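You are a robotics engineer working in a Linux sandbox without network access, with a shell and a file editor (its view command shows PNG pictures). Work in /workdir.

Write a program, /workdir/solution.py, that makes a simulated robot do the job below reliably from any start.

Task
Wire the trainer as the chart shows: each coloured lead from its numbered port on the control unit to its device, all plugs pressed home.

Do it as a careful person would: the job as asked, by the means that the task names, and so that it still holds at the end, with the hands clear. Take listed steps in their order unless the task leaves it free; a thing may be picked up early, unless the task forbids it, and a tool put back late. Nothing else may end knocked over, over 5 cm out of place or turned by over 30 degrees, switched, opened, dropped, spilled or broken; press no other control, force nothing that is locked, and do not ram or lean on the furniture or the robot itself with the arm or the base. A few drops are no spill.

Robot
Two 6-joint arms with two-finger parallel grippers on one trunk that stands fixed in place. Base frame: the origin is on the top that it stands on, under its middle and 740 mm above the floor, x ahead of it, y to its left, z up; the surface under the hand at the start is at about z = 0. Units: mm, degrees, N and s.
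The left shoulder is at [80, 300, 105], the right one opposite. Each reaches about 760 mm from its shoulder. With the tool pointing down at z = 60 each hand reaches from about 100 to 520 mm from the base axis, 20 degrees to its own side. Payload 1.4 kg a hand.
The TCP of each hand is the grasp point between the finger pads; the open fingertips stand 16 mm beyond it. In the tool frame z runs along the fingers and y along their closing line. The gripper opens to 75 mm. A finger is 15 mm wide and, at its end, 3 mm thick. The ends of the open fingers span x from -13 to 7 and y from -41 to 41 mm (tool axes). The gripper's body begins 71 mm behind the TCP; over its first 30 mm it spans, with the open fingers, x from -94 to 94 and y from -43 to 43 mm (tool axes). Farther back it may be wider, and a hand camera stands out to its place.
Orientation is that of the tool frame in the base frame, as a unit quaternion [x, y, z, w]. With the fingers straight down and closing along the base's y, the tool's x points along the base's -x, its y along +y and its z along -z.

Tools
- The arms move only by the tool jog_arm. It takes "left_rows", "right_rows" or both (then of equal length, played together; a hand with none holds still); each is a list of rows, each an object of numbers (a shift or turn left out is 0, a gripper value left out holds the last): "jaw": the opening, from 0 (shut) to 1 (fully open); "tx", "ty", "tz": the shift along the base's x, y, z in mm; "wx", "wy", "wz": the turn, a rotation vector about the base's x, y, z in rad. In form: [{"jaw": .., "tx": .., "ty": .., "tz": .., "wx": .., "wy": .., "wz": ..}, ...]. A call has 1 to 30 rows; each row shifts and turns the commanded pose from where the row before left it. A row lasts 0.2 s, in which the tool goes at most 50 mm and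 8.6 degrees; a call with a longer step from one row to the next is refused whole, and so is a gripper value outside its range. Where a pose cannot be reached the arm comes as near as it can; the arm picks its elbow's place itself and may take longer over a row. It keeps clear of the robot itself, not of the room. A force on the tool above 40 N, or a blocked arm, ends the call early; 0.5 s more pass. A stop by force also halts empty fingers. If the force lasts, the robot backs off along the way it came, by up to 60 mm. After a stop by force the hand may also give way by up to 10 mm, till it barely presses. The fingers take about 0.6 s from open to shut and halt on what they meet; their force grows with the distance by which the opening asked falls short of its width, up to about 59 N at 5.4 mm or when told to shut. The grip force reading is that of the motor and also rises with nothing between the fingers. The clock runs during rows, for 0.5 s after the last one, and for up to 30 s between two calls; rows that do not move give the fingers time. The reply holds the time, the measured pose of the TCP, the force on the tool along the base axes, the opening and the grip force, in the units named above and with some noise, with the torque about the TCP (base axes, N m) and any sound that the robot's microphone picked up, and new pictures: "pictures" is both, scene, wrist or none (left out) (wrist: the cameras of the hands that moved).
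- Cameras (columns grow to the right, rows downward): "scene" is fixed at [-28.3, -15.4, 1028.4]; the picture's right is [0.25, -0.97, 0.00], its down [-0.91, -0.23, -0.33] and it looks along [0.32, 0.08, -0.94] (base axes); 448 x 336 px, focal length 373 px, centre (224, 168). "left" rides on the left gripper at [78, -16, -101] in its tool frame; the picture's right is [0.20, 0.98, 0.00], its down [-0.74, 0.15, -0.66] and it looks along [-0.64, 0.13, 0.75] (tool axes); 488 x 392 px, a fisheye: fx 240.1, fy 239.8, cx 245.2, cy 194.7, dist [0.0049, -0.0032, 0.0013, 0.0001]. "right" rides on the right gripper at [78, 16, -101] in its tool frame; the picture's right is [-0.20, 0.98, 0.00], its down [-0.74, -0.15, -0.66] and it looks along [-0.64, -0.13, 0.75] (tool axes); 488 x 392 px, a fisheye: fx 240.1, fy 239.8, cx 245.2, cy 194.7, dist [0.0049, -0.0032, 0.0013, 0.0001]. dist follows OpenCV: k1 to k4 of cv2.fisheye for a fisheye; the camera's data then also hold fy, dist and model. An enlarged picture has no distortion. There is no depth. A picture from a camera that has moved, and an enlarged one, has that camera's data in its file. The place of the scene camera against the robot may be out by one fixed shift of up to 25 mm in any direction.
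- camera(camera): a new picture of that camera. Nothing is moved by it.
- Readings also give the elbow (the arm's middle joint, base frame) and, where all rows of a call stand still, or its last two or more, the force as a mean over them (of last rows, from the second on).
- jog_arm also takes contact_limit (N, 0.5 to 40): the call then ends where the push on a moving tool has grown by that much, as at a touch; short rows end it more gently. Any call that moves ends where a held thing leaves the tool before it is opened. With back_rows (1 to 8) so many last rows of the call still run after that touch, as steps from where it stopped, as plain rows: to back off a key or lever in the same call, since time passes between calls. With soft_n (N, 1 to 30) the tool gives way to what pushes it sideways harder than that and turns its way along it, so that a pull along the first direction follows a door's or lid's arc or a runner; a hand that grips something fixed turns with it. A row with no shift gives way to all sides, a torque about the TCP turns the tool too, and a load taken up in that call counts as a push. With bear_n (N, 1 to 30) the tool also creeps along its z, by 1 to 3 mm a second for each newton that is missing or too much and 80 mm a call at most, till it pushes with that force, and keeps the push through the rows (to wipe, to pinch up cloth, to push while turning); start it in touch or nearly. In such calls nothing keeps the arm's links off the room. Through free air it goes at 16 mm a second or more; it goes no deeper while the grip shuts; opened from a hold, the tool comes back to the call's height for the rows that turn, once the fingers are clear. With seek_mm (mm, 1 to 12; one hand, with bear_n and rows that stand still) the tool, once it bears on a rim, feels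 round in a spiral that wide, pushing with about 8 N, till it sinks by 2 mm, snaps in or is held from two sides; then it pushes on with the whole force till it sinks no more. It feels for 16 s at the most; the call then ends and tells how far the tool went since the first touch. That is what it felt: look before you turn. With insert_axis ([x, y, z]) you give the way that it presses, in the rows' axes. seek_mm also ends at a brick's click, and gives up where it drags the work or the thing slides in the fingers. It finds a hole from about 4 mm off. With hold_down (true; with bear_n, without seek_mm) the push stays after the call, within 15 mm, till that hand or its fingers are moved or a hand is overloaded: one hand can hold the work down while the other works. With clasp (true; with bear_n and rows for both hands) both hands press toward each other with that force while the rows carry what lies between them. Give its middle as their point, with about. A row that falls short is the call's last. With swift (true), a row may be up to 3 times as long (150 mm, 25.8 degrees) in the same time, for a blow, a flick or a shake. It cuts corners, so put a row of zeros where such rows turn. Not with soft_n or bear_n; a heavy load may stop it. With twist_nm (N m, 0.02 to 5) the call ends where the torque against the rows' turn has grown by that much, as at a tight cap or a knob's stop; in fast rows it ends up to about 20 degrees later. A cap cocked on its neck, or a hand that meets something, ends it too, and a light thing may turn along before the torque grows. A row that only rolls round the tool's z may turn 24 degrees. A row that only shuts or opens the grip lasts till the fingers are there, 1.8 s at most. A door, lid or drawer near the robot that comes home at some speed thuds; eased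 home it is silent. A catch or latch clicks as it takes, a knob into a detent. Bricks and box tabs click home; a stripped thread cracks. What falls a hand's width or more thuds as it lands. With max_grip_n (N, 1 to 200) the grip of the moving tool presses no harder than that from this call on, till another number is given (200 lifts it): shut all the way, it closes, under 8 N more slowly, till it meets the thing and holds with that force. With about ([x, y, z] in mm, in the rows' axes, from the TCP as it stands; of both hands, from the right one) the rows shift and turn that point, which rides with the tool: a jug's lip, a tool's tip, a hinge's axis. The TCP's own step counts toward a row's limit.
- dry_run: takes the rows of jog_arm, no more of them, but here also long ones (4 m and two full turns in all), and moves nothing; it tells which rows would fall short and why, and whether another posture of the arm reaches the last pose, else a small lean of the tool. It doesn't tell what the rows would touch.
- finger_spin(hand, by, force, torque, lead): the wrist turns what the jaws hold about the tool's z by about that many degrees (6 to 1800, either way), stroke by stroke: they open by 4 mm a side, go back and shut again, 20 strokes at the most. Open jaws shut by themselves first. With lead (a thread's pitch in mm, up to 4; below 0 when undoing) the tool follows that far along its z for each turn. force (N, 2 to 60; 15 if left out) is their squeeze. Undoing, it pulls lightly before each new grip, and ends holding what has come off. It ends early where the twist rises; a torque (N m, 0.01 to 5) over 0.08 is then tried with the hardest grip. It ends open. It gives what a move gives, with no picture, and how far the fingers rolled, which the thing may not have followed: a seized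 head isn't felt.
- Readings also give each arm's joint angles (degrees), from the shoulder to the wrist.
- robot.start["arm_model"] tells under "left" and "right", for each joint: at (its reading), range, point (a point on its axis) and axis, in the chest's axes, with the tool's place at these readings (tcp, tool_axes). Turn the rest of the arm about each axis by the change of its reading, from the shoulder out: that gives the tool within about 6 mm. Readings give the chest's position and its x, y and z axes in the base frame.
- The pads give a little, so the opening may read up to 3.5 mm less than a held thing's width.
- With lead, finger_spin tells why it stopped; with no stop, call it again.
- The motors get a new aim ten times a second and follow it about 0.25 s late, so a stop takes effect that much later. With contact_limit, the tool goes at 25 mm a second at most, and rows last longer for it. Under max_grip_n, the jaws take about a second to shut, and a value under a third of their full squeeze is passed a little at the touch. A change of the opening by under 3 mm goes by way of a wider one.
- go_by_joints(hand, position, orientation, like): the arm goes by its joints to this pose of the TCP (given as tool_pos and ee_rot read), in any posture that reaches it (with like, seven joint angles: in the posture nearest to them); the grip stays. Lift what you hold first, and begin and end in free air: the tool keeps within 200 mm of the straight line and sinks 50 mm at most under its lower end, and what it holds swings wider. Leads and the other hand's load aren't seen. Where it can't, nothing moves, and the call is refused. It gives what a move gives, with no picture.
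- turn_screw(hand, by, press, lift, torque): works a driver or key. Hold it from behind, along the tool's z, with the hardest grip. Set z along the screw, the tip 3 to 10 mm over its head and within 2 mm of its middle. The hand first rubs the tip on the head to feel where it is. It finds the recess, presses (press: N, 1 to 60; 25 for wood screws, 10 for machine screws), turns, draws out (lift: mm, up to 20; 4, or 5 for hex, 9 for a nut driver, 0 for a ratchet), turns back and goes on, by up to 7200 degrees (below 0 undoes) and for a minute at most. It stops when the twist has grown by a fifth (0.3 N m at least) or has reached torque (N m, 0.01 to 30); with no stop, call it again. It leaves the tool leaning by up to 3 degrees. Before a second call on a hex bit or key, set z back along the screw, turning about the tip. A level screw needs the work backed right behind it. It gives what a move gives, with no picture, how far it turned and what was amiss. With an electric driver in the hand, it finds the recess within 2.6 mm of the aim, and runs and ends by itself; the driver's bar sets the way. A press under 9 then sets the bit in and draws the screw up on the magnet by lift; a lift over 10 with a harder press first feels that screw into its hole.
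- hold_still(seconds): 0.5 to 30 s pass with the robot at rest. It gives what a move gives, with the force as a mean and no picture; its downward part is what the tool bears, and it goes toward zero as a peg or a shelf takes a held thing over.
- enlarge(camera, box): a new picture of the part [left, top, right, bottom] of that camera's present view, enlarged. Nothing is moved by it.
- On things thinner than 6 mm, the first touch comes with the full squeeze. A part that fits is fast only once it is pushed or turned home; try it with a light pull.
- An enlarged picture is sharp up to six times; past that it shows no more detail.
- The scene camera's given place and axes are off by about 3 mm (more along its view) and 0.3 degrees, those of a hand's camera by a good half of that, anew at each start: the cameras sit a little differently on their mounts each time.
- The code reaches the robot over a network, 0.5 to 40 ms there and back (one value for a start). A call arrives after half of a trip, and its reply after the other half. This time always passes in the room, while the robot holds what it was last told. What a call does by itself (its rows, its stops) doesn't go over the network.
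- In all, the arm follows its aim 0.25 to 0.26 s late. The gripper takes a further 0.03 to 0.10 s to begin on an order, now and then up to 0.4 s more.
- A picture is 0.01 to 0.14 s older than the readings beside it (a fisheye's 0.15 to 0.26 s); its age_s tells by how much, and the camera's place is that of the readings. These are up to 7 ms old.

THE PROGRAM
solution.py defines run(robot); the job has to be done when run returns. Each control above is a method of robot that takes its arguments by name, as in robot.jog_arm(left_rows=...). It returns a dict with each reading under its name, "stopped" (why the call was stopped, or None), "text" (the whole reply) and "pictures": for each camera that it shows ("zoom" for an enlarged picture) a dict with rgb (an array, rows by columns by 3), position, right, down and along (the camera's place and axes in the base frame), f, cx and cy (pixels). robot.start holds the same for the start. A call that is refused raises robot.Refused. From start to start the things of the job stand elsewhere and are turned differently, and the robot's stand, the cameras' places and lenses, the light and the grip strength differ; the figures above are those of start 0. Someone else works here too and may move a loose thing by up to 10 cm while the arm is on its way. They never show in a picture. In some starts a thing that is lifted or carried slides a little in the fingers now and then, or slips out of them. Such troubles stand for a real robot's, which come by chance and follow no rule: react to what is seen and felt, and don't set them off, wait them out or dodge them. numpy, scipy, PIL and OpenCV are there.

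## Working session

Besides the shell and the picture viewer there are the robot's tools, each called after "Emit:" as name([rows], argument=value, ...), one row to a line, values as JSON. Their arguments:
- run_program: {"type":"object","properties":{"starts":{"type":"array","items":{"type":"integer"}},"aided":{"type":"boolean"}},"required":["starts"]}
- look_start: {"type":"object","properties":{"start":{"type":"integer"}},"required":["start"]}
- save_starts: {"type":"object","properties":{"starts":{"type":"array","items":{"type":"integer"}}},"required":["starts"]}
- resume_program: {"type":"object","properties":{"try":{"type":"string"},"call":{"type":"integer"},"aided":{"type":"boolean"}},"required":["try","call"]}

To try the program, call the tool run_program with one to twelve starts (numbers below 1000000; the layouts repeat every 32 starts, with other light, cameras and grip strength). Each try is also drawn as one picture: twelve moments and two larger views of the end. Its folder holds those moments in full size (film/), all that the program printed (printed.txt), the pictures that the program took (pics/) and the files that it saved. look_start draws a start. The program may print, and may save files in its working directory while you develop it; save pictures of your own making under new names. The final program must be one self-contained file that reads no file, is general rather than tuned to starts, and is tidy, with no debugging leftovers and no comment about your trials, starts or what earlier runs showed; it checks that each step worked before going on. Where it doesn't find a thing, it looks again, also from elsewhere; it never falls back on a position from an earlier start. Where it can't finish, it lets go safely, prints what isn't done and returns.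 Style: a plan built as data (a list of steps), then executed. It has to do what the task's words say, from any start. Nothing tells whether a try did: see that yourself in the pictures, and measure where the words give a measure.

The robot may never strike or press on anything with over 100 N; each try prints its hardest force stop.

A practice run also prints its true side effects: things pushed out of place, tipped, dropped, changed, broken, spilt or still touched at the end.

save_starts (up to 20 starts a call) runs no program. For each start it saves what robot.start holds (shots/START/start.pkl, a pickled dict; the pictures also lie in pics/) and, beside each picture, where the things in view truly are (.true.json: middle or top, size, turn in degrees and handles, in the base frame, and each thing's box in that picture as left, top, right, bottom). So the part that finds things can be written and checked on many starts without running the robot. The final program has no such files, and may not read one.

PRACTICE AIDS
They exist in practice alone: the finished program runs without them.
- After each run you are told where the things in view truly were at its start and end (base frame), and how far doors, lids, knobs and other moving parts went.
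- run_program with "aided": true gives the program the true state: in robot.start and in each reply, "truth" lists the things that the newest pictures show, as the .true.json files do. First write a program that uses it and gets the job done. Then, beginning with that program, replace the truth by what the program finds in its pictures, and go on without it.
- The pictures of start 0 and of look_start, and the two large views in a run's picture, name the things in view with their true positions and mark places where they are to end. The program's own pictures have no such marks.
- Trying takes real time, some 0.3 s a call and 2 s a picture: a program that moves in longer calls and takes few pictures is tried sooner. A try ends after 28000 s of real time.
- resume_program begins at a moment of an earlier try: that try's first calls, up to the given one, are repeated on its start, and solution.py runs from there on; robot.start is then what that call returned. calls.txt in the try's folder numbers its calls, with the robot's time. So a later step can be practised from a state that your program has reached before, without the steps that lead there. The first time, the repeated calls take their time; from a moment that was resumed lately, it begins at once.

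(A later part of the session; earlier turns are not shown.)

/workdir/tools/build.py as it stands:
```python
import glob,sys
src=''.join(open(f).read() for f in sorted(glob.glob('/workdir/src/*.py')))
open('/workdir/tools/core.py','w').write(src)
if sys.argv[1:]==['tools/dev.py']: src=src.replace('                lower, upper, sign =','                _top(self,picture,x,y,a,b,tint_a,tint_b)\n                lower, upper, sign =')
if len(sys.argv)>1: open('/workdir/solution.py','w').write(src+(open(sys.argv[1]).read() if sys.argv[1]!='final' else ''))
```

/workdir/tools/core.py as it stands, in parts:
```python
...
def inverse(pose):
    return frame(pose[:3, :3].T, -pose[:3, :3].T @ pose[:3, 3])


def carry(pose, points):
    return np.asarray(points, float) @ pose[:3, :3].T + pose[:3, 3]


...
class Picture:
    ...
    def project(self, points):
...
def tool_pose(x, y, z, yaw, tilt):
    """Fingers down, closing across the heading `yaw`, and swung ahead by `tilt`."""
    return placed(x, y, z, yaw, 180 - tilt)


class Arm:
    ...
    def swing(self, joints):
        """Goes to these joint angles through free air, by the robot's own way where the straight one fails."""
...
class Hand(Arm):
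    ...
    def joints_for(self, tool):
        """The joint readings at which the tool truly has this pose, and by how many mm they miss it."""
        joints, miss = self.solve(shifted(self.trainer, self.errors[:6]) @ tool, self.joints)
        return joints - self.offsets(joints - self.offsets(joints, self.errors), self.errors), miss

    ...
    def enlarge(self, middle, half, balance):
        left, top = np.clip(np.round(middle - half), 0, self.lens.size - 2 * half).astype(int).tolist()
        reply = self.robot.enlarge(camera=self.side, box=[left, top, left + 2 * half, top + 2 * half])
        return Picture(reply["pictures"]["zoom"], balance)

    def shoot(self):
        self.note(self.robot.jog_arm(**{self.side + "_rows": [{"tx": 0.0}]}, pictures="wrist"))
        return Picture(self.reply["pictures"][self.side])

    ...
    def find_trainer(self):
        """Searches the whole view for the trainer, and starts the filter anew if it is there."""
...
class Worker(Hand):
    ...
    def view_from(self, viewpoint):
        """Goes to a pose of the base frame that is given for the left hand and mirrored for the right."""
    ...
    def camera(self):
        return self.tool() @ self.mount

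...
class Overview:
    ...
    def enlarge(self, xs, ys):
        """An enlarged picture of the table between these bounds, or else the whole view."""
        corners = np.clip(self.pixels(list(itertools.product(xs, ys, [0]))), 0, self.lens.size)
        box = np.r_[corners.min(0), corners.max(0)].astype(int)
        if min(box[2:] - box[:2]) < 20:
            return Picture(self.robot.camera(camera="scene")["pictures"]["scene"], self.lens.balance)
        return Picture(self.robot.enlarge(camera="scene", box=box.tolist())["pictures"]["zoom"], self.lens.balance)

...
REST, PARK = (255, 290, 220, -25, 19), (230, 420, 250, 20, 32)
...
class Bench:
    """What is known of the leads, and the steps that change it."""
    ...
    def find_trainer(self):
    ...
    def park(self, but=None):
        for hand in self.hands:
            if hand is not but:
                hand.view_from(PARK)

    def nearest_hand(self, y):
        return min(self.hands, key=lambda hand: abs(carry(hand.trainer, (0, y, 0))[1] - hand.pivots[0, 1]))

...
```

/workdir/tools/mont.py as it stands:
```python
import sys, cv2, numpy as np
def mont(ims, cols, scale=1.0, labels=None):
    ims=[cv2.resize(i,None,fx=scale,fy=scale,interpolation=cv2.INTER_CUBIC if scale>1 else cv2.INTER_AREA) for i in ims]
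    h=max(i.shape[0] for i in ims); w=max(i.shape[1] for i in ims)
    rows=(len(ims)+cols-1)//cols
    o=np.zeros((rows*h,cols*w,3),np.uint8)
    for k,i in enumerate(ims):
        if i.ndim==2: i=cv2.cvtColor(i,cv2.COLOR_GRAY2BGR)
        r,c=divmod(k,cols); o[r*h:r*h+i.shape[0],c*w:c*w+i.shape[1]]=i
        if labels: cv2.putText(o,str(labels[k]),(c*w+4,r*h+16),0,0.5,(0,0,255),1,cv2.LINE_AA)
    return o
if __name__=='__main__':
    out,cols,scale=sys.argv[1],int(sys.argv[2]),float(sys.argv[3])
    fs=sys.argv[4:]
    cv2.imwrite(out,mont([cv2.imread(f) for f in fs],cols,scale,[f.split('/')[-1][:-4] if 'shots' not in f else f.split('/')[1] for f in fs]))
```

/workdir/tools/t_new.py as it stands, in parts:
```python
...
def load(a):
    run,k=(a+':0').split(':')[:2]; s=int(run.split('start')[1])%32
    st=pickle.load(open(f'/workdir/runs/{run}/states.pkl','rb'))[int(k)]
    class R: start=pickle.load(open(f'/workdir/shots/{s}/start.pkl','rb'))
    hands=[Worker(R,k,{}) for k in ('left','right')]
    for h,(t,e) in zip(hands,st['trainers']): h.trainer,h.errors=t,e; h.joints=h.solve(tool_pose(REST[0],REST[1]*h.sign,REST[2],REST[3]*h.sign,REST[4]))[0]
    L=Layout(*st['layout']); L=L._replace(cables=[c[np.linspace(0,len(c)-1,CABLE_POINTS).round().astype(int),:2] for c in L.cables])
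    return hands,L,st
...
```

View /workdir/runs/053_start132/film.png

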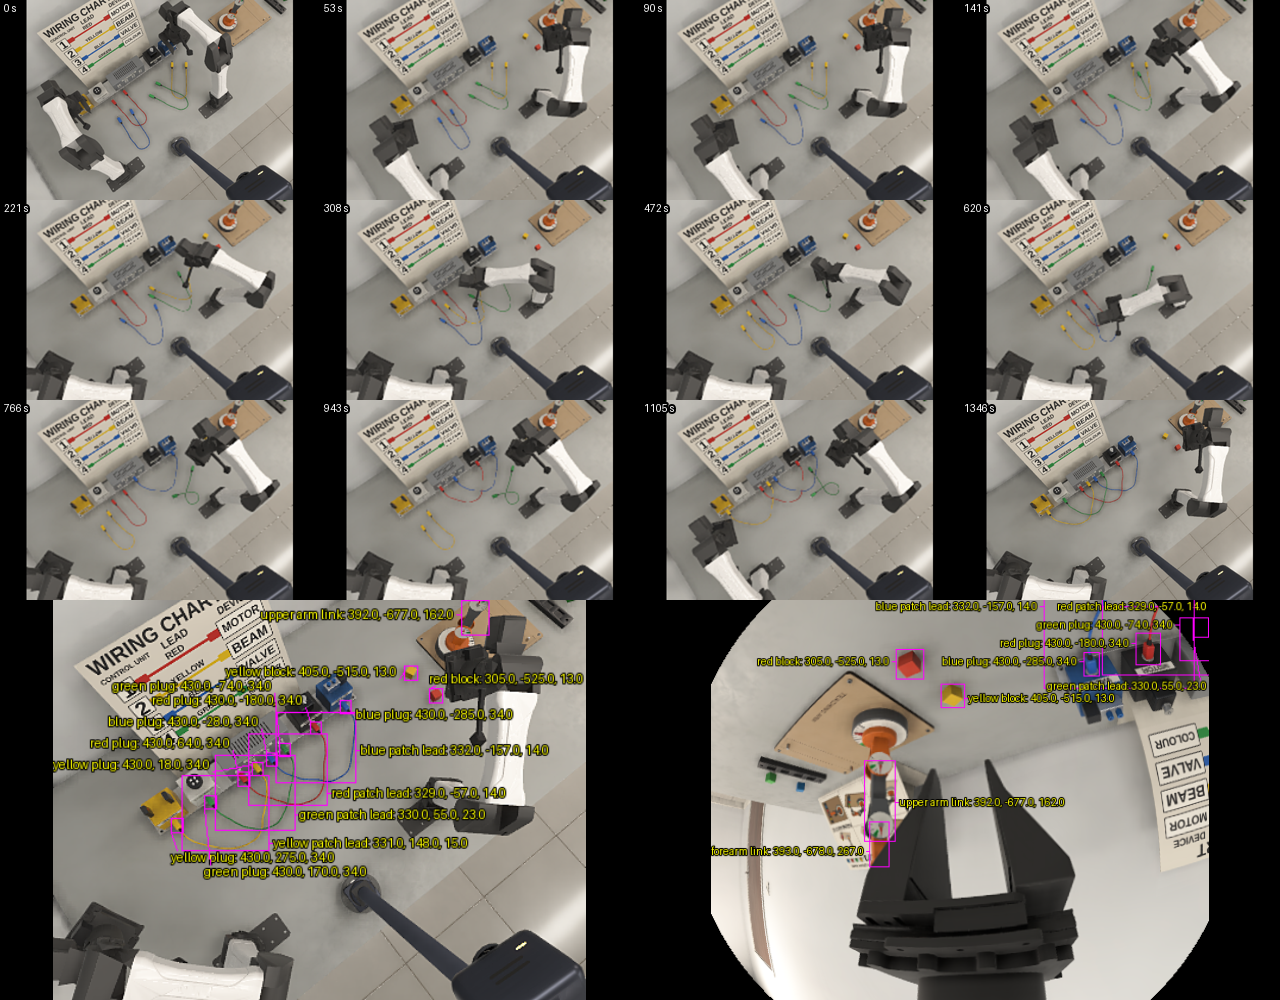

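```bash
cd /workdir && ls shots | tr '\n' ' '; python3 - <<'E'
import json,glob
for s in sorted(glob.glob('shots/*'),key=lambda p:int(p.split('/')[1]))[:52]:
    for f in glob.glob(s+'/pics/*.true.json'):
        t=json.load(open(f))
        t=t if isinstance(t,list) else t.get('things',t)
        c=[x for x in t if 'chart' in str(x.get('name'))]
        if c: print(s,f.split('/')[-1],c[0]); break
E
ls runs/053_start132 runs/053_start132/pics | head -50; cat tools/dev.py; cat tools/pm.py
```

```text
0 1 10 1000 1001 1002 1003 1004 1005 1006 1007 1008 1009 1010 1011 1012 1013 1014 1015 1016 1017 1018 1019 11 12 13 14 15 16 17 18 19 2 20 21 22 23 24 25 26 27 28 29 3 30 31 4 5 6 7 8 9 shots/1 000_scene.true.json {'name': 'wiring chart', 'centre': [634.0, -44.0, 188.0], 'size': [420.0, 193.0, 376.0], 'yaw': -90.0, 'tilt': 0, 'foot_top_z': [0.0, 376.0], 'box': [48, 0, 233, 143]}
shots/3 000_scene.true.json {'name': 'wiring chart', 'centre': [625.0, 39.0, 188.0], 'size': [420.0, 193.0, 376.0], 'yaw': -90.0, 'tilt': 0, 'foot_top_z': [0.0, 376.0], 'box': [238, 0, 433, 144]}
shots/4 000_scene.true.json {'name': 'wiring chart', 'centre': [632.0, -5.0, 188.0], 'size': [420.0, 193.0, 376.0], 'yaw': -90.0, 'tilt': 0, 'foot_top_z': [0.0, 376.0], 'box': [67, 0, 250, 125]}
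shots/5 000_scene.true.json {'name': 'wiring chart', 'centre': [680.0, -82.0, 188.0], 'size': [420.0, 193.0, 376.0], 'yaw': -88.0, 'tilt': 0, 'foot_top_z': [0.0, 376.0], 'box': [0, 0, 190, 173]}
shots/7 000_scene.true.json {'name': 'wiring chart', 'centre': [638.0, -7.0, 188.0], 'size': [420.0, 193.0, 376.0], 'yaw': -90.0, 'tilt': 0, 'foot_top_z': [0.0, 376.0], 'box': [107, 0, 268, 120]}
shots/8 000_scene.true.json {'name': 'wiring chart', 'centre': [630.0, -141.0, 188.0], 'size': [420.0, 193.0, 376.0], 'yaw': -88.0, 'tilt': 0, 'foot_top_z': [0.0, 376.0], 'box': [23, 0, 196, 161]}
shots/9 000_scene.true.json {'name': 'wiring chart', 'centre': [628.0, 129.0, 188.0], 'size': [420.0, 193.0, 376.0], 'yaw': -91.0, 'tilt': 0, 'foot_top_z': [0.0, 376.0], 'box': [249, 0, 422, 170]}
shots/10 000_scene.true.json {'name': 'wiring chart', 'centre': [626.0, -12.0, 188.0], 'size': [420.0, 193.0, 376.0], 'yaw': -91.0, 'tilt': 0, 'foot_top_z': [0.0, 376.0], 'box': [221, 0, 409, 132]}
shots/11 000_scene.true.json {'name': 'wiring chart', 'centre': [631.0, 11.0, 188.0], 'size': [420.0, 193.0, 376.0], 'yaw': -90.0, 'tilt': 0, 'foot_top_z': [0.0, 376.0], 'box': [56, 0, 242, 130]}
shots/12 000_scene.true.json {'name': 'wiring chart', 'centre': [637.0, -40.0, 188.0], 'size': [420.0, 193.0, 376.0], 'yaw': -90.0, 'tilt': 0, 'foot_top_z': [0.0, 376.0], 'box': [234, 0, 431, 147]}
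shots/13 000_scene.true.json {'name': 'wiring chart', 'centre': [630.0, -27.0, 188.0], 'size': [420.0, 193.0, 376.0], 'yaw': -91.0, 'tilt': 0, 'foot_top_z': [0.0, 376.0], 'box': [51, 0, 230, 138]}
shots/14 000_scene.true.json {'name': 'wiring chart', 'centre': [632.0, -5.0, 188.0], 'size': [420.0, 193.0, 376.0], 'yaw': -90.0, 'tilt': 0, 'foot_top_z': [0.0, 376.0], 'box': [21, 0, 205, 153]}
shots/15 000_scene.true.json {'name': 'wiring chart', 'centre': [674.0, -46.0, 188.0], 'size': [420.0, 193.0, 376.0], 'yaw': -91.0, 'tilt': 0, 'foot_top_z': [0.0, 376.0], 'box': [229, 0, 399, 148]}
shots/16 000_scene.true.json {'name': 'wiring chart', 'centre': [624.0, -49.0, 188.0], 'size': [420.0, 193.0, 376.0], 'yaw': -89.0, 'tilt': 0, 'foot_top_z': [0.0, 376.0], 'box': [107, 0, 265, 129]}
shots/17 000_scene.true.json {'name': 'wiring chart', 'centre': [627.0, -25.0, 188.0], 'size': [420.0, 193.0, 376.0], 'yaw': -89.0, 'tilt': 0, 'foot_top_z': [0.0, 376.0], 'box': [23, 0, 210, 145]}
shots/19 000_scene.true.json {'name': 'wiring chart', 'centre': [632.0, -55.0, 188.0], 'size': [420.0, 193.0, 376.0], 'yaw': -90.0, 'tilt': 0, 'foot_top_z': [0.0, 376.0], 'box': [152, 37, 265, 143]}
shots/21 000_scene.true.json {'name': 'wiring chart', 'centre': [630.0, -38.0, 188.0], 'size': [420.0, 193.0, 376.0], 'yaw': -90.0, 'tilt': 0, 'foot_top_z': [0.0, 376.0], 'box': [59, 0, 236, 132]}
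shots/23 000_scene.true.json {'name': 'wiring chart', 'centre': [631.0, -36.0, 188.0], 'size': [420.0, 193.0, 376.0], 'yaw': -88.0, 'tilt': 0, 'foot_top_z': [0.0, 376.0], 'box': [153, 0, 300, 118]}
shots/24 000_scene.true.json {'name': 'wiring chart', 'centre': [634.0, -16.0, 188.0], 'size': [420.0, 193.0, 376.0], 'yaw': -88.0, 'tilt': 0, 'foot_top_z': [0.0, 376.0], 'box': [226, 0, 411, 147]}
shots/25 000_scene.true.json {'name': 'wiring chart', 'centre': [632.0, 50.0, 188.0], 'size': [420.0, 193.0, 376.0], 'yaw': -89.0, 'tilt': 0, 'foot_top_z': [0.0, 376.0], 'box': [219, 0, 391, 146]}
shots/26 000_scene.true.json {'name': 'wiring chart', 'centre': [628.0, -111.0, 188.0], 'size': [420.0, 193.0, 376.0], 'yaw': -91.0, 'tilt': 0, 'foot_top_z': [0.0, 376.0], 'box': [34, 0, 195, 168]}
shots/27 000_scene.true.json {'name': 'wiring chart', 'centre': [632.0, -5.0, 188.0], 'size': [420.0, 193.0, 376.0], 'yaw': -90.0, 'tilt': 0, 'foot_top_z': [0.0, 376.0], 'box': [208, 0, 394, 129]}
shots/29 000_scene.true.json {'name': 'wiring chart', 'centre': [633.0, -21.0, 188.0], 'size': [420.0, 193.0, 376.0], 'yaw': -92.0, 'tilt': 0, 'foot_top_z': [0.0, 376.0], 'box': [19, 0, 214, 151]}
shots/30 000_scene.true.json {'name': 'wiring chart', 'centre': [629.0, -15.0, 188.0], 'size': [420.0, 193.0, 376.0], 'yaw': -90.0, 'tilt': 0, 'foot_top_z': [0.0, 376.0], 'box': [20, 0, 207, 159]}
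shots/1000 000_scene.true.json {'name': 'wiring chart', 'centre': [630.0, -141.0, 188.0], 'size': [420.0, 193.0, 376.0], 'yaw': -88.0, 'tilt': 0, 'foot_top_z': [0.0, 376.0], 'box': [5, 0, 180, 184]}
shots/1001 000_scene.true.json {'name': 'wiring chart', 'centre': [628.0, 129.0, 188.0], 'size': [420.0, 193.0, 376.0], 'yaw': -91.0, 'tilt': 0, 'foot_top_z': [0.0, 376.0], 'box': [211, 0, 380, 138]}
shots/1002 000_scene.true.json {'name': 'wiring chart', 'centre': [626.0, -12.0, 188.0], 'size': [420.0, 193.0, 376.0], 'yaw': -91.0, 'tilt': 0, 'foot_top_z': [0.0, 376.0], 'box': [248, 0, 439, 152]}
shots/1003 000_scene.true.json {'name': 'wiring chart', 'centre': [631.0, 11.0, 188.0], 'size': [420.0, 193.0, 376.0], 'yaw': -90.0, 'tilt': 0, 'foot_top_z': [0.0, 376.0], 'box': [47, 0, 237, 135]}
shots/1004 000_scene.true.json {'name': 'wiring chart', 'centre': [637.0, -40.0, 188.0], 'size': [420.0, 193.0, 376.0], 'yaw': -90.0, 'tilt': 0, 'foot_top_z': [0.0, 376.0], 'box': [243, 0, 439, 151]}
shots/1005 000_scene.true.json {'name': 'wiring chart', 'centre': [630.0, -27.0, 188.0], 'size': [420.0, 193.0, 376.0], 'yaw': -91.0, 'tilt': 0, 'foot_top_z': [0.0, 376.0], 'box': [182, 0, 362, 121]}
shots/1006 000_scene.true.json {'name': 'wiring chart', 'centre': [632.0, -5.0, 188.0], 'size': [420.0, 193.0, 376.0], 'yaw': -90.0, 'tilt': 0, 'foot_top_z': [0.0, 376.0], 'box': [33, 0, 217, 142]}
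shots/1007 000_scene.true.json {'name': 'wiring chart', 'centre': [674.0, -46.0, 188.0], 'size': [420.0, 193.0, 376.0], 'yaw': -91.0, 'tilt': 0, 'foot_top_z': [0.0, 376.0], 'box': [164, 0, 341, 107]}
shots/1008 000_scene.true.json {'name': 'wiring chart', 'centre': [624.0, -49.0, 188.0], 'size': [420.0, 193.0, 376.0], 'yaw': -89.0, 'tilt': 0, 'foot_top_z': [0.0, 376.0], 'box': [73, 0, 242, 131]}
shots/1009 000_scene.true.json {'name': 'wiring chart', 'centre': [627.0, -25.0, 188.0], 'size': [420.0, 193.0, 376.0], 'yaw': -89.0, 'tilt': 0, 'foot_top_z': [0.0, 376.0], 'box': [222, 0, 412, 143]}
shots/1011 000_scene.true.json {'name': 'wiring chart', 'centre': [632.0, -55.0, 188.0], 'size': [420.0, 193.0, 376.0], 'yaw': -90.0, 'tilt': 0, 'foot_top_z': [0.0, 376.0], 'box': [20, 0, 214, 141]}
shots/1013 000_scene.true.json {'name': 'wiring chart', 'centre': [630.0, -38.0, 188.0], 'size': [420.0, 193.0, 376.0], 'yaw': -90.0, 'tilt': 0, 'foot_top_z': [0.0, 376.0], 'box': [67, 0, 244, 128]}
shots/1015 000_scene.true.json {'name': 'wiring chart', 'centre': [631.0, -36.0, 188.0], 'size': [420.0, 193.0, 376.0], 'yaw': -88.0, 'tilt': 0, 'foot_top_z': [0.0, 376.0], 'box': [89, 0, 270, 118]}
shots/1016 000_scene.true.json {'name': 'wiring chart', 'centre': [634.0, -16.0, 188.0], 'size': [420.0, 193.0, 376.0], 'yaw': -88.0, 'tilt': 0, 'foot_top_z': [0.0, 376.0], 'box': [257, 0, 448, 162]}
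shots/1017 000_scene.true.json {'name': 'wiring chart', 'centre': [632.0, 50.0, 188.0], 'size': [420.0, 193.0, 376.0], 'yaw': -89.0, 'tilt': 0, 'foot_top_z': [0.0, 376.0], 'box': [256, 0, 447, 161]}
shots/1018 000_scene.true.json {'name': 'wiring chart', 'centre': [628.0, -111.0, 188.0], 'size': [420.0, 193.0, 376.0], 'yaw': -91.0, 'tilt': 0, 'foot_top_z': [0.0, 376.0], 'box': [0, 0, 177, 191]}
shots/1019 000_scene.true.json {'name': 'wiring chart', 'centre': [632.0, -5.0, 188.0], 'size': [420.0, 193.0, 376.0], 'yaw': -90.0, 'tilt': 0, 'foot_top_z': [0.0, 376.0], 'box': [165, 0, 345, 111]}
runs/053_start132:
calls.txt
crossings.png
film
film.png
log.txt
pics
printed.txt
solution.py
states.pkl
steps.png

runs/053_start132/pics:
000_left.json
000_left.png
000_right.json
000_right.png
000_scene.json
000_scene.png
003_left.json
003_left.png
004_zoom.json
004_zoom.png
007_left.json
007_left.png
008_left.json
008_left.png
010_zoom.json
010_zoom.png
011_zoom.json
011_zoom.png
016_right.json
016_right.png
017_zoom.json
017_zoom.png
019_right.json
019_right.png
020_right.json
020_right.png
022_zoom.json
022_zoom.png
023_zoom.json
023_zoom.png
025_left.json
025_left.png
026_zoom.json
026_zoom.png
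027_zoom.json
027_zoom.png
028_right.json

# ---- development wrapper
import pickle, time, traceback
np.set_printoptions(precision=1,suppress=True,linewidth=200)
DEG=np.array([1,1,1,57.3,57.3,57.3])
LOG=open('log.txt','w'); T0=time.time(); NPIC=[0]
def log(*a): print(*a,file=LOG,flush=True)
def ypr(W): return Rotation.from_matrix(W[:3,:3]).as_euler('ZYX',degrees=True)
def ps(W): return None if W is None else f"({W[0,3]:.1f},{W[1,3]:.1f},{W[2,3]:.1f}|{yaw_of(W):.0f}"+(f" p{ypr(W)[1]:.0f} r{ypr(W)[2]:.0f})" if 5<abs(ypr(W)[1:]).max()<120 else ")")
class Rec:
    def __init__(s,r): s.r=r; s.start=r.start; s.Refused=r.Refused; s.n=0; s.t=0; s.last=r.start
    def __getattr__(s,n):
        def f(**kw):
            r=getattr(s.r,n)(**kw); s.n+=1; s.t=r.get('time_s',s.t); NPIC[0]+=len(r.get('pictures') or {}); s.last=r
            if r.get('stopped'): log('   STOP',s.n,r['stopped'][:150])
            h=[l for l in r['text'].split('\n') if 'heard' in l]
            if h: log('   ',s.n,h)
            if 'out of reach' in r['text']: log('   SHORT',s.n,[l for l in r['text'].split('\n') if 'out of reach' in l][0][-110:],r['left_tool_pos'],r['right_tool_pos'])
            return r
        return f
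SHOTS=[]; TILES=[]; CROPS=[]; STATES=[]
def flatten(o,pics,xs,ys):
    y,x=np.meshgrid(ys,xs); g=np.stack([x,y,0*x+2],-1); out=np.zeros(x.shape+(3,),np.float32)
    for p in pics:
        px=o.pixels(g,p); m=p.shows(px); out[m]=p.sample(p.rgb,px)[m]
    return out.clip(0,255).astype(np.uint8)[...,::-1].copy()
def grid(ims,n,f):
    rows=ims+[0*ims[0]]*(-len(ims)%n); cv2.imwrite(f,np.vstack([np.hstack(rows[k:k+n]) for k in range(0,len(rows),n)]))
def snap(o,label):
    im=flatten(o,TILES[:3],np.arange(60,-380,-1.5),np.arange(420,-420,-1.5)); cv2.putText(im,label,(4,14),0,0.45,(0,0,255),1,cv2.LINE_AA); SHOTS.append(im); TILES.clear()
    grid(SHOTS,3,'steps.png')
def _top(o,picture,x,y,a,b,ta,tb):
    im=flatten(o,[picture],x+np.arange(20,-20,-.5),y+np.arange(20,-20,-.5)); im[39:41,39:41]=255
    cv2.putText(im,f'{len(SHOTS)}{CHART[a if ta>tb else b][0][0]} {abs(ta-tb):.1f}',(1,10),0,0.4,(0,0,0),1,cv2.LINE_AA); CROPS.append(im); grid(CROPS,20,'crossings.png')
_fp=fit_plug
def fit_plug(*a,**k):
    r=_fp(*a,**k); fit_plug.share=r[1]; return r
_ff=fit_face
def fit_face(*a,**k):
    r=_ff(*a,**k); fit_face.last=f'F{r[2]}/{r[3]:.2f}'; return r
def wrap(cls,name,after):
    f=getattr(cls,name)
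    def g(self,*a,**k):
        r=f(self,*a,**k); after(self,r,*a,**k); return r
    setattr(cls,name,g)
wrap(Worker,'see_held',lambda s,W:log('    held',s.robot.n,'tip',carry(W,TIP),'ypr',ypr(W),'in hand',s.held[:3,3],f'{ypr(placed(0,0,0,0,145)@s.held)[1]:.1f} sh {fit_plug.share:.2f} w {s.opening}',fit_face.last))
wrap(Worker,'make_out',lambda s,W,p,c,g:log('    out',s.robot.n,s.side[0],c,ps(g),'->',ps(W[0]),f'{W[1]:.2f}'))
wrap(Worker,'set_jaws',lambda s,r,o:s.trainer is None or log('    jaws',s.robot.n,o,s.opening,ps(s.tool())))
wrap(Worker,'depth_in',lambda s,r,so,c:log('    depth',s.robot.n,s.side[0],so,c,f'{r:.1f}',fit_face.last))
wrap(Worker,'others_in',lambda s,r,z,*a:r>(0.1 if z in BESIDE_BODY else 0.04) and log('    BESIDE' if z in BESIDE_BODY else '    ON BODY' if z is ON_BODY else '    IN THE WAY',s.robot.n,f'{r:.2f}'))
wrap(Hand,'look',lambda s,r,*a,**k:r or log('    LOOK FAILED',s.robot.n,s.side,fit_face.last,ps(s.tool())))
wrap(Hand,'centre_camera',lambda s,r:log('  centre',s.robot.n,s.side,r,s.mount[:3,3]))
wrap(Hand,'find_trainer',lambda s,r:log('  trainer',s.robot.n,s.side,r,ps(s.trainer),fit_face.last))
def show(p): return f"{p.hand.side[0].upper()}:{ENDS[p.end][0][0]}"+(ENDS[p.end][1][:2] if p.action!='lay down' else f"{'lr'[p.end%2]}({p.target[0]:.0f},{p.target[1]:.0f},{p.target[2]:.0f})")+('!' if p.action=='press home' else '')+('' if p.hold==WORK_HOLD else str(tuple(p.hold)))
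LAST=['start']
def _surveyed(b,r):
    h=b.hands[0]
    log('  survey',h.robot.n,' '.join(f"{ENDS[e][0][0]}{'lr'[e%2]}{ps(p)}" for e,p in b.plugs.items()),'| in',' '.join(f'{e}:{d:.1f}' for e,d in b.depths.items()))
    log('  layers',' '.join(f'{CHART[a][0][0]}<{CHART[c][0][0]}:{b.layout.links[a,c]}' for a,c in np.argwhere(b.layout.under)))
    STATES.append(dict(layout=tuple(b.layout),trainers=[(h.trainer,h.errors) for h in b.hands],setbacks=b.setbacks.copy(),detours=list(b.detours),busy=b.busy)); pickle.dump(STATES,open('states.pkl','wb'))
    snap(b.overview,f'{len(SHOTS)} {LAST[0]}')
wrap(Bench,'survey',_surveyed)
wrap(Overview,'enlarge',lambda s,r,*a:TILES.append(r))
wrap(Bench,'make_plan',lambda b,r:log('PLAN',' '.join(map(show,r))))
def _logged(name):
    f=getattr(Bench,name)
    def g(b,step):
        r=step.hand.robot; LAST[0]=show(step); log('STEP',len(SHOTS),show(step),'call',r.n,'pic',NPIC[0],f't {r.t:.0f} real {time.time()-T0:.0f}')
        try: f(b,step)
        except Trouble as t: log('  TROUBLE',r.n,t); LAST[0]+=' FAIL'; raise
    setattr(Bench,name,g)
wrap(Planner,'plan',lambda s,r:log(f'  cost {r.paid:.1f}'))
_logged('move_plug'); _logged('press_again')
_gr=Worker.grasp
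def _grasp(s,plug,hold,rolled,higher=0): log('    grasp',s.robot.n,'pic',NPIC[0],ps(plug@grip(hold))); _gr(s,plug,hold,rolled,higher)
Worker.grasp=_grasp
_ex=Bench.execute
def _execute(b,plan):
    if len(SHOTS)>34: raise Trouble('dev limit')
    _ex(b,plan)
Bench.execute=_execute
_run=run
def run(robot):
    r=Rec(robot)
    try: _run(r)
    except Exception: log(traceback.format_exc()); print(traceback.format_exc()[-100:])
    log('END calls',r.n,'t',r.t,'pics',NPIC[0],f'real {time.time()-T0:.0f}'); print('steps',len(SHOTS)-1,'pics',NPIC[0])
import sys,glob,cv2
from mont import mont
run,cols,scale=sys.argv[1],int(sys.argv[2]),float(sys.argv[3])
fs=[]
for n in sys.argv[4:]:
    r,n=n.split(':') if ':' in n else (run,n)
    fs+=[sorted(glob.glob(f'/workdir/runs/{r}/pics/*.png'),key=lambda f:int(f.split('/')[-1].split('_')[0]))[int(n)+2]]
cv2.imwrite('/workdir/view/a.png',mont([cv2.imread(f) for f in fs],cols,scale,[f.split('/')[-1][:-4] for f in fs]))
```

```bash
cd /workdir && python3 - <<'E'
import sys; sys.path.insert(0,'tools')
import cv2
from mont import mont
fs=[f'runs/053_start132/pics/{n}.png' for n in ('000_left','008_left','020_right','025_left')]+['shots/4/pics/000_scene.png','shots/24/pics/000_scene.png']
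cv2.imwrite('view/a.png',mont([cv2.imread(f) for f in fs],3,1.0,[f.split('/')[-1] for f in fs]))
E
python3 -c "
import PIL; print(PIL.__version__)
from PIL import ImageFont, features
print(features.check('freetype2')); f=ImageFont.load_default(40); print(type(f), f.getname())
import cv2; print(cv2.__version__)"
```

```text
12.3.0
True
<class 'PIL.ImageFont.FreeTypeFont'> ('Aileron', 'Regular')
4.12.0
```

View /workdir/view/a.png

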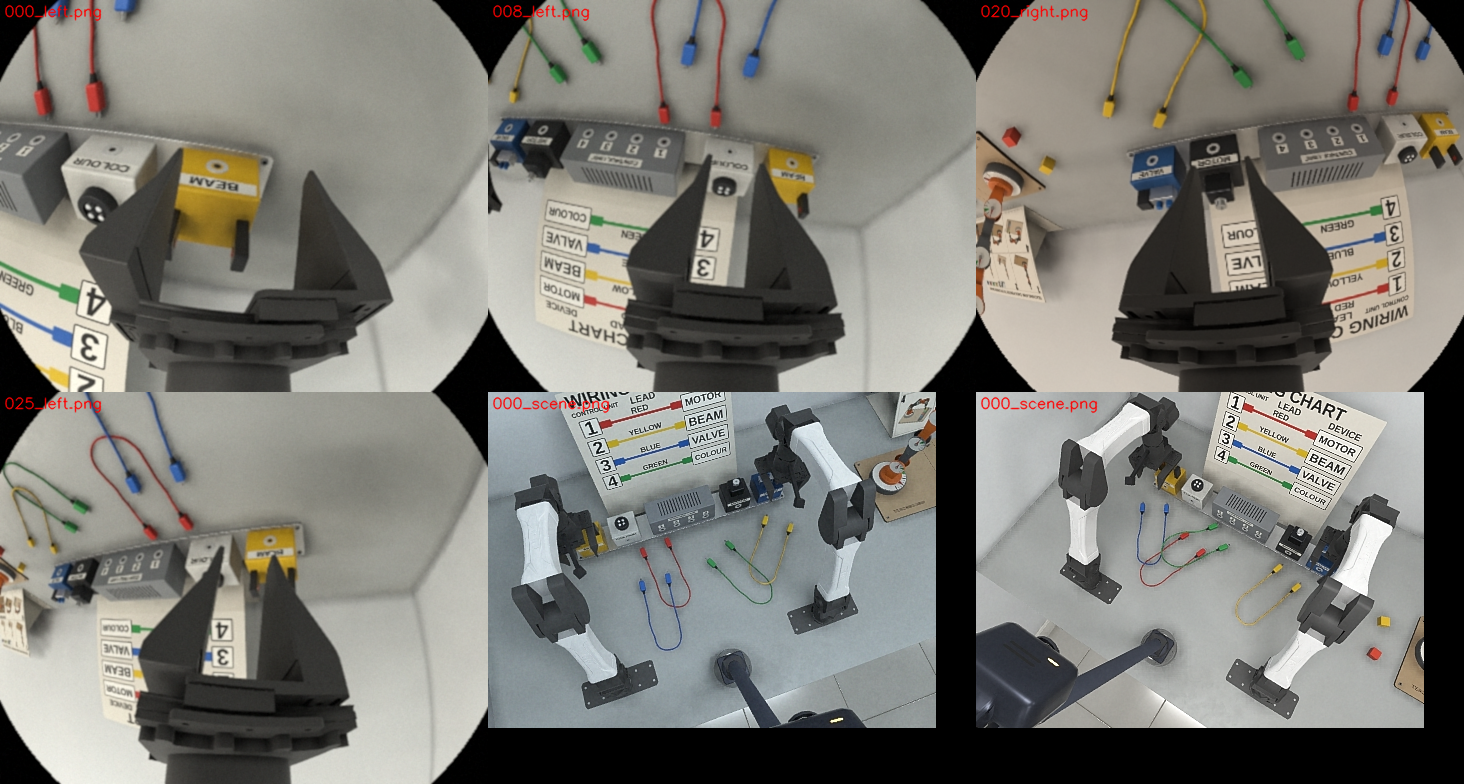

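```bash
cd /workdir && cat > tools/x_chart.py <<'E'

import pickle
def run(robot):
    b=Bench(robot); b.find_trainer(); out=[]
    for hand in sorted(b.hands,key=lambda h:h is not b.nearest_hand(0)):
        b.park(but=hand)
        for x,y,z,yaw,tilt in [(-120,80,300,-15,62),(-150,140,270,-20,66)]:
            tool=tool_pose(x,y*hand.sign,z,yaw*hand.sign,tilt); j,miss=hand.joints_for(tool)
            hand.swing(j); whole=hand.shoot(); raws=[hand.reply['pictures'][hand.side]]
            cam=hand.camera(); mid=whole.project(carry(inverse(cam),(180,0,210)))
            for half in (150,):
                left,top=np.clip(np.round(mid-half),0,hand.lens.size-2*half).astype(int).tolist()
                raws.append(robot.enlarge(camera=hand.side,box=[left,top,left+2*half,top+2*half])['pictures']['zoom'])
            for yy in (130,-130):
                m=whole.project(carry(inverse(cam),(180,yy,210))); half=85
                left,top=np.clip(np.round(m-half),0,hand.lens.size-2*half).astype(int).tolist()
                raws.append(robot.enlarge(camera=hand.side,box=[left,top,left+2*half,top+2*half])['pictures']['zoom'])
            out.append(dict(side=hand.side,cam=cam,raws=[{k:np.asarray(v) if k=='rgb' else v for k,v in r.items()} for r in raws]))
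            print(hand.side[0],round(miss,1),np.degrees(hand.joints).round().astype(int),hand.reply['stopped'],end=' ')
        hand.view_from(REST)
    pickle.dump(out,open('chart.pkl','wb'))
E
python3 tools/build.py tools/x_chart.py
```

```text
(no output)
```

Emit:
run_program(starts=[8,9,15,26,31,4], aided=true)

```text
start 8: the program ran to its end; ended at 57 s after 44 calls; force stops 0; side effects: none; picture: runs/054_start8/film.png
truly, at the start (base frame, mm): red patch lead middle [277.0, -70.0, 3.0]; red plug middle [397.0, -37.0, 8.0], turned -93.0 degrees; red plug middle [392.0, -117.0, 8.0], turned -93.0 degrees; yellow patch lead middle [270.0, -391.0, 3.0]; yellow plug middle [386.0, -345.0, 8.0], turned -87.0 degrees; yellow plug middle [390.0, -425.0, 8.0], turned -87.0 degrees; blue patch lead middle [279.0, 75.0, 3.0]; blue plug middle [372.0, 158.0, 8.0], turned -67.0 degrees; blue plug middle [403.0, 84.0, 8.0], turned -67.0 degrees; green patch lead middle [278.0, -213.0, 3.0]; green plug middle [400.0, -190.0, 8.0], turned -98.0 degrees; green plug middle [389.0, -270.0, 8.0], turned -98.0 degrees; wiring chart middle [630.0, -141.0, 188.0], turned -88.0 degrees; yellow block middle [405.0, -615.0, 13.0], turned -69.0 degrees; red block middle [305.0, -625.0, 13.0], turned -99.0 degrees
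truly, at the end (base frame, mm): red patch lead middle [277.0, -70.0, 3.0]; red plug middle [397.0, -37.0, 8.0], turned -93.0 degrees; red plug middle [392.0, -117.0, 8.0], turned -93.0 degrees; yellow patch lead middle [270.0, -391.0, 3.0]; yellow plug middle [386.0, -345.0, 8.0], turned -87.0 degrees; yellow plug middle [390.0, -425.0, 8.0], turned -87.0 degrees; blue patch lead middle [279.0, 75.0, 3.0]; blue plug middle [372.0, 158.0, 8.0], turned -67.0 degrees; blue plug middle [403.0, 84.0, 8.0], turned -67.0 degrees; green patch lead middle [278.0, -213.0, 3.0]; green plug middle [400.0, -190.0, 8.0], turned -98.0 degrees; green plug middle [389.0, -270.0, 8.0], turned -98.0 degrees; red block middle [305.0, -625.0, 13.0], turned -99.0 degrees; yellow block middle [405.0, -615.0, 13.0], turned -69.0 degrees; forearm link middle [393.0, -778.0, 267.0], turned to -0.0 degrees (shut 0.0, open 90.0); upper arm link middle [392.0, -777.0, 162.0], turned to 0.0 degrees (shut 0.0, open 90.0)
truly, parts that move: arm turret turns from -30 (shut) to 90 (open) degrees: -0 at the start, -0 to -0 on the way, -0 at the end; forearm link turns from 0 (shut) to 90 (open) degrees: -0 at the start, -0 to -0 on the way, -0 at the end; upper arm link turns from 0 (shut) to 90 (open) degrees: 0 at the start, 0 to 0 on the way, 0 at the end
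r 0.0 [ 28 -32 105  46 101   8] None r 0.0 [  5 -48 121  42  77  -4] None l 0.0 [ 61   4  79  50 130  29] None l 0.0 [ 61 -17 107  35 129  22] None

start 9: the program ran to its end; ended at 55 s after 44 calls; force stops 0; side effects: none; picture: runs/054_start9/film.png
truly, at the start (base frame, mm): red patch lead middle [249.0, 110.0, 3.0]; red plug middle [361.0, 165.0, 8.0], turned -82.0 degrees; red plug middle [372.0, 85.0, 8.0], turned -82.0 degrees; yellow patch lead middle [152.0, 4.0, 3.0]; yellow plug middle [276.0, -1.0, 8.0], turned -111.0 degrees; yellow plug middle [247.0, -75.0, 8.0], turned -111.0 degrees; blue patch lead middle [209.0, 376.0, 3.0]; blue plug middle [333.0, 363.0, 8.0], turned -115.0 degrees; blue plug middle [300.0, 290.0, 8.0], turned -115.0 degrees; green patch lead middle [270.0, -44.0, 9.0]; green plug middle [383.0, -1.0, 8.0], turned -87.0 degrees; green plug middle [388.0, -80.0, 8.0], turned -86.0 degrees; yellow block middle [405.0, -415.0, 13.0], turned -69.0 degrees; red block middle [305.0, -425.0, 13.0], turned -99.0 degrees; wiring chart middle [628.0, 129.0, 188.0], turned -91.0 degrees; upper arm link middle [392.0, -577.0, 162.0], turned to 0.0 degrees (shut 0.0, open 90.0)
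truly, at the end (base frame, mm): red patch lead middle [249.0, 110.0, 3.0]; red plug middle [361.0, 165.0, 8.0], turned -82.0 degrees; red plug middle [372.0, 85.0, 8.0], turned -82.0 degrees; yellow patch lead middle [152.0, 4.0, 3.0]; yellow plug middle [276.0, -1.0, 8.0], turned -111.0 degrees; yellow plug middle [247.0, -75.0, 8.0], turned -111.0 degrees; blue patch lead middle [209.0, 376.0, 3.0]; blue plug middle [333.0, 363.0, 8.0], turned -115.0 degrees; blue plug middle [300.0, 290.0, 8.0], turned -115.0 degrees; green patch lead middle [270.0, -44.0, 9.0]; green plug middle [383.0, -1.0, 8.0], turned -87.0 degrees; green plug middle [388.0, -80.0, 8.0], turned -86.0 degrees; red block middle [305.0, -425.0, 13.0], turned -99.0 degrees; yellow block middle [405.0, -415.0, 13.0], turned -69.0 degrees; forearm link middle [393.0, -578.0, 267.0], turned to -0.0 degrees (shut 0.0, open 90.0); upper arm link middle [392.0, -577.0, 162.0], turned to 0.0 degrees (shut 0.0, open 90.0)
truly, parts that move: upper arm link turns from 0 (shut) to 90 (open) degrees: 0 at the start, 0 to 0 on the way, 0 at the end; arm turret turns from -30 (shut) to 90 (open) degrees: -0 at the start, -0 to -0 on the way, -0 at the end; forearm link turns from 0 (shut) to 90 (open) degrees: -0 at the start, -0 to -0 on the way, -0 at the end; suction wrist turns from 0 (shut) to 120 (open) degrees: 0 at the start, 0 to 0 on the way, 0 at the end
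l 0.0 [ 33 -30 105  46 106   8] None l 0.0 [ 11 -47 121  42  83  -3] None r 0.0 [ 61   1  82  48 128  27] None r 0.0 [ 61 -19 109  34 126  20] None

start 15: the program ran to its end; ended at 57 s after 44 calls; force stops 0; side effects: none; picture: runs/054_start15/film.png
truly, at the start (base frame, mm): red patch lead middle [343.0, 11.0, 3.0]; red plug middle [462.0, 47.0, 8.0], turned -92.0 degrees; red plug middle [460.0, -33.0, 8.0], turned -92.0 degrees; yellow patch lead middle [337.0, -450.0, 3.0]; yellow plug middle [441.0, -382.0, 8.0], turned -76.0 degrees; yellow plug middle [461.0, -459.0, 8.0], turned -76.0 degrees; blue patch lead middle [251.0, 201.0, 3.0]; blue plug middle [375.0, 202.0, 8.0], turned -108.0 degrees; blue plug middle [350.0, 126.0, 8.0], turned -108.0 degrees; green patch lead middle [307.0, -191.0, 3.0]; green plug middle [401.0, -110.0, 8.0], turned -68.0 degrees; green plug middle [432.0, -184.0, 8.0], turned -68.0 degrees; yellow block middle [455.0, -615.0, 13.0], turned -69.0 degrees; red block middle [355.0, -625.0, 13.0], turned -99.0 degrees; wiring chart middle [674.0, -46.0, 188.0], turned -91.0 degrees
truly, at the end (base frame, mm): red patch lead middle [343.0, 11.0, 3.0]; red plug middle [462.0, 47.0, 8.0], turned -92.0 degrees; red plug middle [460.0, -33.0, 8.0], turned -92.0 degrees; yellow patch lead middle [337.0, -450.0, 3.0]; yellow plug middle [441.0, -382.0, 8.0], turned -76.0 degrees; yellow plug middle [461.0, -459.0, 8.0], turned -76.0 degrees; blue patch lead middle [251.0, 201.0, 3.0]; blue plug middle [375.0, 202.0, 8.0], turned -108.0 degrees; blue plug middle [350.0, 126.0, 8.0], turned -108.0 degrees; green patch lead middle [307.0, -191.0, 3.0]; green plug middle [401.0, -110.0, 8.0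], turned -68.0 degrees; green plug middle [432.0, -184.0, 8.0], turned -68.0 degrees; red block middle [355.0, -625.0, 13.0], turned -99.0 degrees; yellow block middle [455.0, -615.0, 13.0], turned -69.0 degrees; forearm link middle [443.0, -778.0, 267.0], turned to -0.0 degrees (shut 0.0, open 90.0); upper arm link middle [442.0, -777.0, 162.0], turned to 0.0 degrees (shut 0.0, open 90.0)
truly, parts that move: upper arm link turns from 0 (shut) to 90 (open) degrees: 0 at the start, 0 to 0 on the way, 0 at the end; forearm link turns from 0 (shut) to 90 (open) degrees: -0 at the start, -0 to -0 on the way, -0 at the end
r 0.0 [ 21 -23 101  41  95   5] None r 0.0 [  2 -38 118  35  74  -5] None l 0.0 [ 57   5  76  43 124  23] None l 0.0 [ 55 -14 105  26 120  16] None

start 26: the program ran to its end; ended at 56 s after 44 calls; force stops 0; side effects: none; picture: runs/054_start26/film.png
truly, at the start (base frame, mm): red patch lead middle [250.0, -7.0, 3.0]; red plug middle [345.0, 73.0, 8.0], turned -69.0 degrees; red plug middle [374.0, -1.0, 8.0], turned -69.0 degrees; yellow patch lead middle [283.0, -229.0, 3.0]; yellow plug middle [409.0, -255.0, 8.0], turned -127.0 degrees; yellow plug middle [361.0, -319.0, 8.0], turned -127.0 degrees; blue patch lead middle [234.0, 232.0, 3.0]; blue plug middle [353.0, 192.0, 8.0], turned -127.0 degrees; blue plug middle [305.0, 128.0, 8.0], turned -127.0 degrees; green patch lead middle [203.0, -136.0, 3.0]; green plug middle [320.0, -93.0, 8.0], turned -89.0 degrees; green plug middle [322.0, -173.0, 8.0], turned -89.0 degrees; wiring chart middle [628.0, -111.0, 188.0], turned -91.0 degrees; yellow block middle [405.0, -565.0, 13.0], turned -69.0 degrees; red block middle [305.0, -575.0, 13.0], turned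 -99.0 degrees; upper arm link middle [392.0, -727.0, 162.0], turned to 0.0 degrees (shut 0.0, open 90.0)
truly, at the end (base frame, mm): red patch lead middle [250.0, -7.0, 3.0]; red plug middle [345.0, 73.0, 8.0], turned -69.0 degrees; red plug middle [374.0, -1.0, 8.0], turned -69.0 degrees; yellow patch lead middle [283.0, -229.0, 3.0]; yellow plug middle [409.0, -255.0, 8.0], turned -127.0 degrees; yellow plug middle [361.0, -319.0, 8.0], turned -127.0 degrees; blue patch lead middle [234.0, 232.0, 3.0]; blue plug middle [353.0, 192.0, 8.0], turned -127.0 degrees; blue plug middle [305.0, 128.0, 8.0], turned -127.0 degrees; green patch lead middle [203.0, -136.0, 3.0]; green plug middle [320.0, -93.0, 8.0], turned -89.0 degrees; green plug middle [322.0, -173.0, 8.0], turned -89.0 degrees; red block middle [305.0, -575.0, 13.0], turned -99.0 degrees; yellow block middle [405.0, -565.0, 13.0], turned -69.0 degrees; forearm link middle [393.0, -728.0, 267.0], turned to -0.0 degrees (shut 0.0, open 90.0); upper arm link middle [392.0, -727.0, 162.0], turned to 0.0 degrees (shut 0.0, open 90.0)
truly, parts that move: upper arm link turns from 0 (shut) to 90 (open) degrees: 0 at the start, 0 to 0 on the way, 0 at the end; arm turret turns from -30 (shut) to 90 (open) degrees: -0 at the start, -0 to -0 on the way, -0 at the end; forearm link turns from 0 (shut) to 90 (open) degrees: -0 at the start, -0 to -0 on the way, -0 at the end
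r 0.0 [ 42 -26 103  45 114  16] None r 0.0 [ 30 -46 121  40 101   7] None l 0.0 [ 58  -8  90  45 127  26] None l 0.0 [ 58 -28 113  34 124  19] None

start 31: the program ran to its end; ended at 57 s after 44 calls; force stops 0; side effects: none; picture: runs/054_start31/film.png
truly, at the start (base frame, mm): red patch lead middle [341.0, 134.0, 3.0]; red plug middle [440.0, 209.0, 8.0], turned -71.0 degrees; red plug middle [466.0, 133.0, 8.0], turned -71.0 degrees; yellow patch lead middle [302.0, -251.0, 3.0]; yellow plug middle [368.0, -145.0, 8.0], turned -51.0 degrees; yellow plug middle [419.0, -207.0, 8.0], turned -51.0 degrees; blue patch lead middle [242.0, 220.0, 3.0]; blue plug middle [366.0, 226.0, 8.0], turned -106.0 degrees; blue plug middle [344.0, 149.0, 8.0], turned -106.0 degrees; green patch lead middle [305.0, 34.0, 3.0]; green plug middle [429.0, 43.0, 8.0], turned -105.0 degrees; green plug middle [409.0, -34.0, 8.0], turned -105.0 degrees; yellow block middle [455.0, -465.0, 13.0], turned -69.0 degrees; red block middle [355.0, -475.0, 13.0], turned -99.0 degrees; upper arm link middle [442.0, -627.0, 162.0], turned to 0.0 degrees (shut 0.0, open 90.0); arm turret middle [442.0, -627.0, 61.0], turned to -0.0 degrees (shut -30.0, open 90.0)
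truly, at the end (base frame, mm): red patch lead middle [341.0, 134.0, 3.0]; red plug middle [440.0, 209.0, 8.0], turned -71.0 degrees; red plug middle [466.0, 133.0, 8.0], turned -71.0 degrees; yellow patch lead middle [302.0, -251.0, 3.0]; yellow plug middle [368.0, -145.0, 8.0], turned -51.0 degrees; yellow plug middle [419.0, -207.0, 8.0], turned -51.0 degrees; blue patch lead middle [242.0, 220.0, 3.0]; blue plug middle [366.0, 226.0, 8.0], turned -106.0 degrees; blue plug middle [344.0, 149.0, 8.0], turned -106.0 degrees; green patch lead middle [305.0, 34.0, 3.0]; green plug middle [429.0, 43.0, 8.0], turned -105.0 degrees; green plug middle [409.0, -34.0, 8.0], turned -105.0 degrees; red block middle [355.0, -475.0, 13.0], turned -99.0 degrees; yellow block middle [455.0, -465.0, 13.0], turned -69.0 degrees; forearm link middle [443.0, -628.0, 267.0], turned to -0.0 degrees (shut 0.0, open 90.0); upper arm link middle [442.0, -627.0, 162.0], turned to 0.0 degrees (shut 0.0, open 90.0)
truly, parts that move: upper arm link turns from 0 (shut) to 90 (open) degrees: 0 at the start, 0 to 0 on the way, 0 at the end; arm turret turns from -30 (shut) to 90 (open) degrees: -0 at the start, -0 to -0 on the way, -0 at the end; forearm link turns from 0 (shut) to 90 (open) degrees: -0 at the start, -0 to -0 on the way, -0 at the end; suction wrist turns from 0 (shut) to 120 (open) degrees: 0 at the start, 0 to 0 on the way, 0 at the end
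l 0.0 [ 37 -18  97  39 108  10] None l 0.0 [ 25 -35 118  31  93   2] None r 0.0 [ 49  -2  86  43 119  17] None r 0.0 [ 44 -21 110  30 112  10] None

start 4: the program ran to its end; ended at 55 s after 44 calls; force stops 0; side effects: none; picture: runs/054_start4/film.png
truly, at the start (base frame, mm): red patch lead middle [287.0, 88.0, 3.0]; red plug middle [401.0, 139.0, 8.0], turned -84.0 degrees; red plug middle [409.0, 59.0, 8.0], turned -84.0 degrees; yellow patch lead middle [265.0, -207.0, 4.0]; yellow plug middle [382.0, -248.0, 8.0], turned -128.0 degrees; yellow plug middle [333.0, -311.0, 8.0], turned -128.0 degrees; blue patch lead middle [182.0, 138.0, 4.0]; blue plug middle [302.0, 170.0, 8.0], turned -93.0 degrees; blue plug middle [299.0, 92.0, 8.0], turned -96.0 degrees; green patch lead middle [216.0, -133.0, 4.0]; green plug middle [304.0, -45.0, 8.0], turned -64.0 degrees; green plug middle [339.0, -116.0, 8.0], turned -64.0 degrees; yellow block middle [405.0, -515.0, 13.0], turned -69.0 degrees; red block middle [305.0, -525.0, 13.0], turned -99.0 degrees; wiring chart middle [632.0, -5.0, 188.0], turned -90.0 degrees; upper arm link middle [392.0, -677.0, 162.0], turned to 0.0 degrees (shut 0.0, open 90.0)
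truly, at the end (base frame, mm): red patch lead middle [287.0, 88.0, 3.0]; red plug middle [401.0, 139.0, 8.0], turned -84.0 degrees; red plug middle [409.0, 59.0, 8.0], turned -84.0 degrees; yellow patch lead middle [265.0, -207.0, 4.0]; yellow plug middle [382.0, -248.0, 8.0], turned -128.0 degrees; yellow plug middle [333.0, -311.0, 8.0], turned -128.0 degrees; blue patch lead middle [182.0, 138.0, 4.0]; blue plug middle [302.0, 170.0, 8.0], turned -93.0 degrees; blue plug middle [299.0, 92.0, 8.0], turned -96.0 degrees; green patch lead middle [216.0, -133.0, 4.0]; green plug middle [304.0, -45.0, 8.0], turned -64.0 degrees; green plug middle [339.0, -116.0, 8.0], turned -64.0 degrees; red block middle [305.0, -525.0, 13.0], turned -99.0 degrees; forearm link middle [393.0, -678.0, 267.0], turned to -0.0 degrees (shut 0.0, open 90.0); yellow block middle [405.0, -515.0, 13.0], turned -69.0 degrees; suction wrist middle [391.0, -675.0, 338.0], turned to 0.0 degrees (shut 0.0, open 120.0)
truly, parts that move: upper arm link turns from 0 (shut) to 90 (open) degrees: 0 at the start, 0 to 0 on the way, 0 at the end; arm turret turns from -30 (shut) to 90 (open) degrees: -0 at the start, -0 to -0 on the way, -0 at the end; forearm link turns from 0 (shut) to 90 (open) degrees: -0 at the start, -0 to -0 on the way, -0 at the end; suction wrist turns from 0 (shut) to 120 (open) degrees: 0 at the start, 0 to 0 on the way, 0 at the end
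r 0.0 [ 50 -18  97  45 119  18] None r 0.0 [ 44 -38 118  38 111  11] None l 0.0 [ 52 -16  97  45 122  21] None l 0.0 [ 47 -36 118  36 115  12] None
```

```bash
cd /workdir && python3 tools/build.py final && cat > tools/t_chartview.py <<'E'
import pickle,cv2,numpy as np
from core import *
from mont import mont
ims=[]
for s,k in ((8,0),(26,1),(15,2)):
    d=pickle.load(open(f'/workdir/runs/054_start{s}/chart.pkl','rb'))[k]
    ims+=[r['rgb'][...,::-1].copy() for r in d['raws'][:3]]
cv2.imwrite('/workdir/view/a.png',mont(ims,3,0.9,['']*9))
E
cd tools && python3 t_chartview.py
```

```text
(no output)
```

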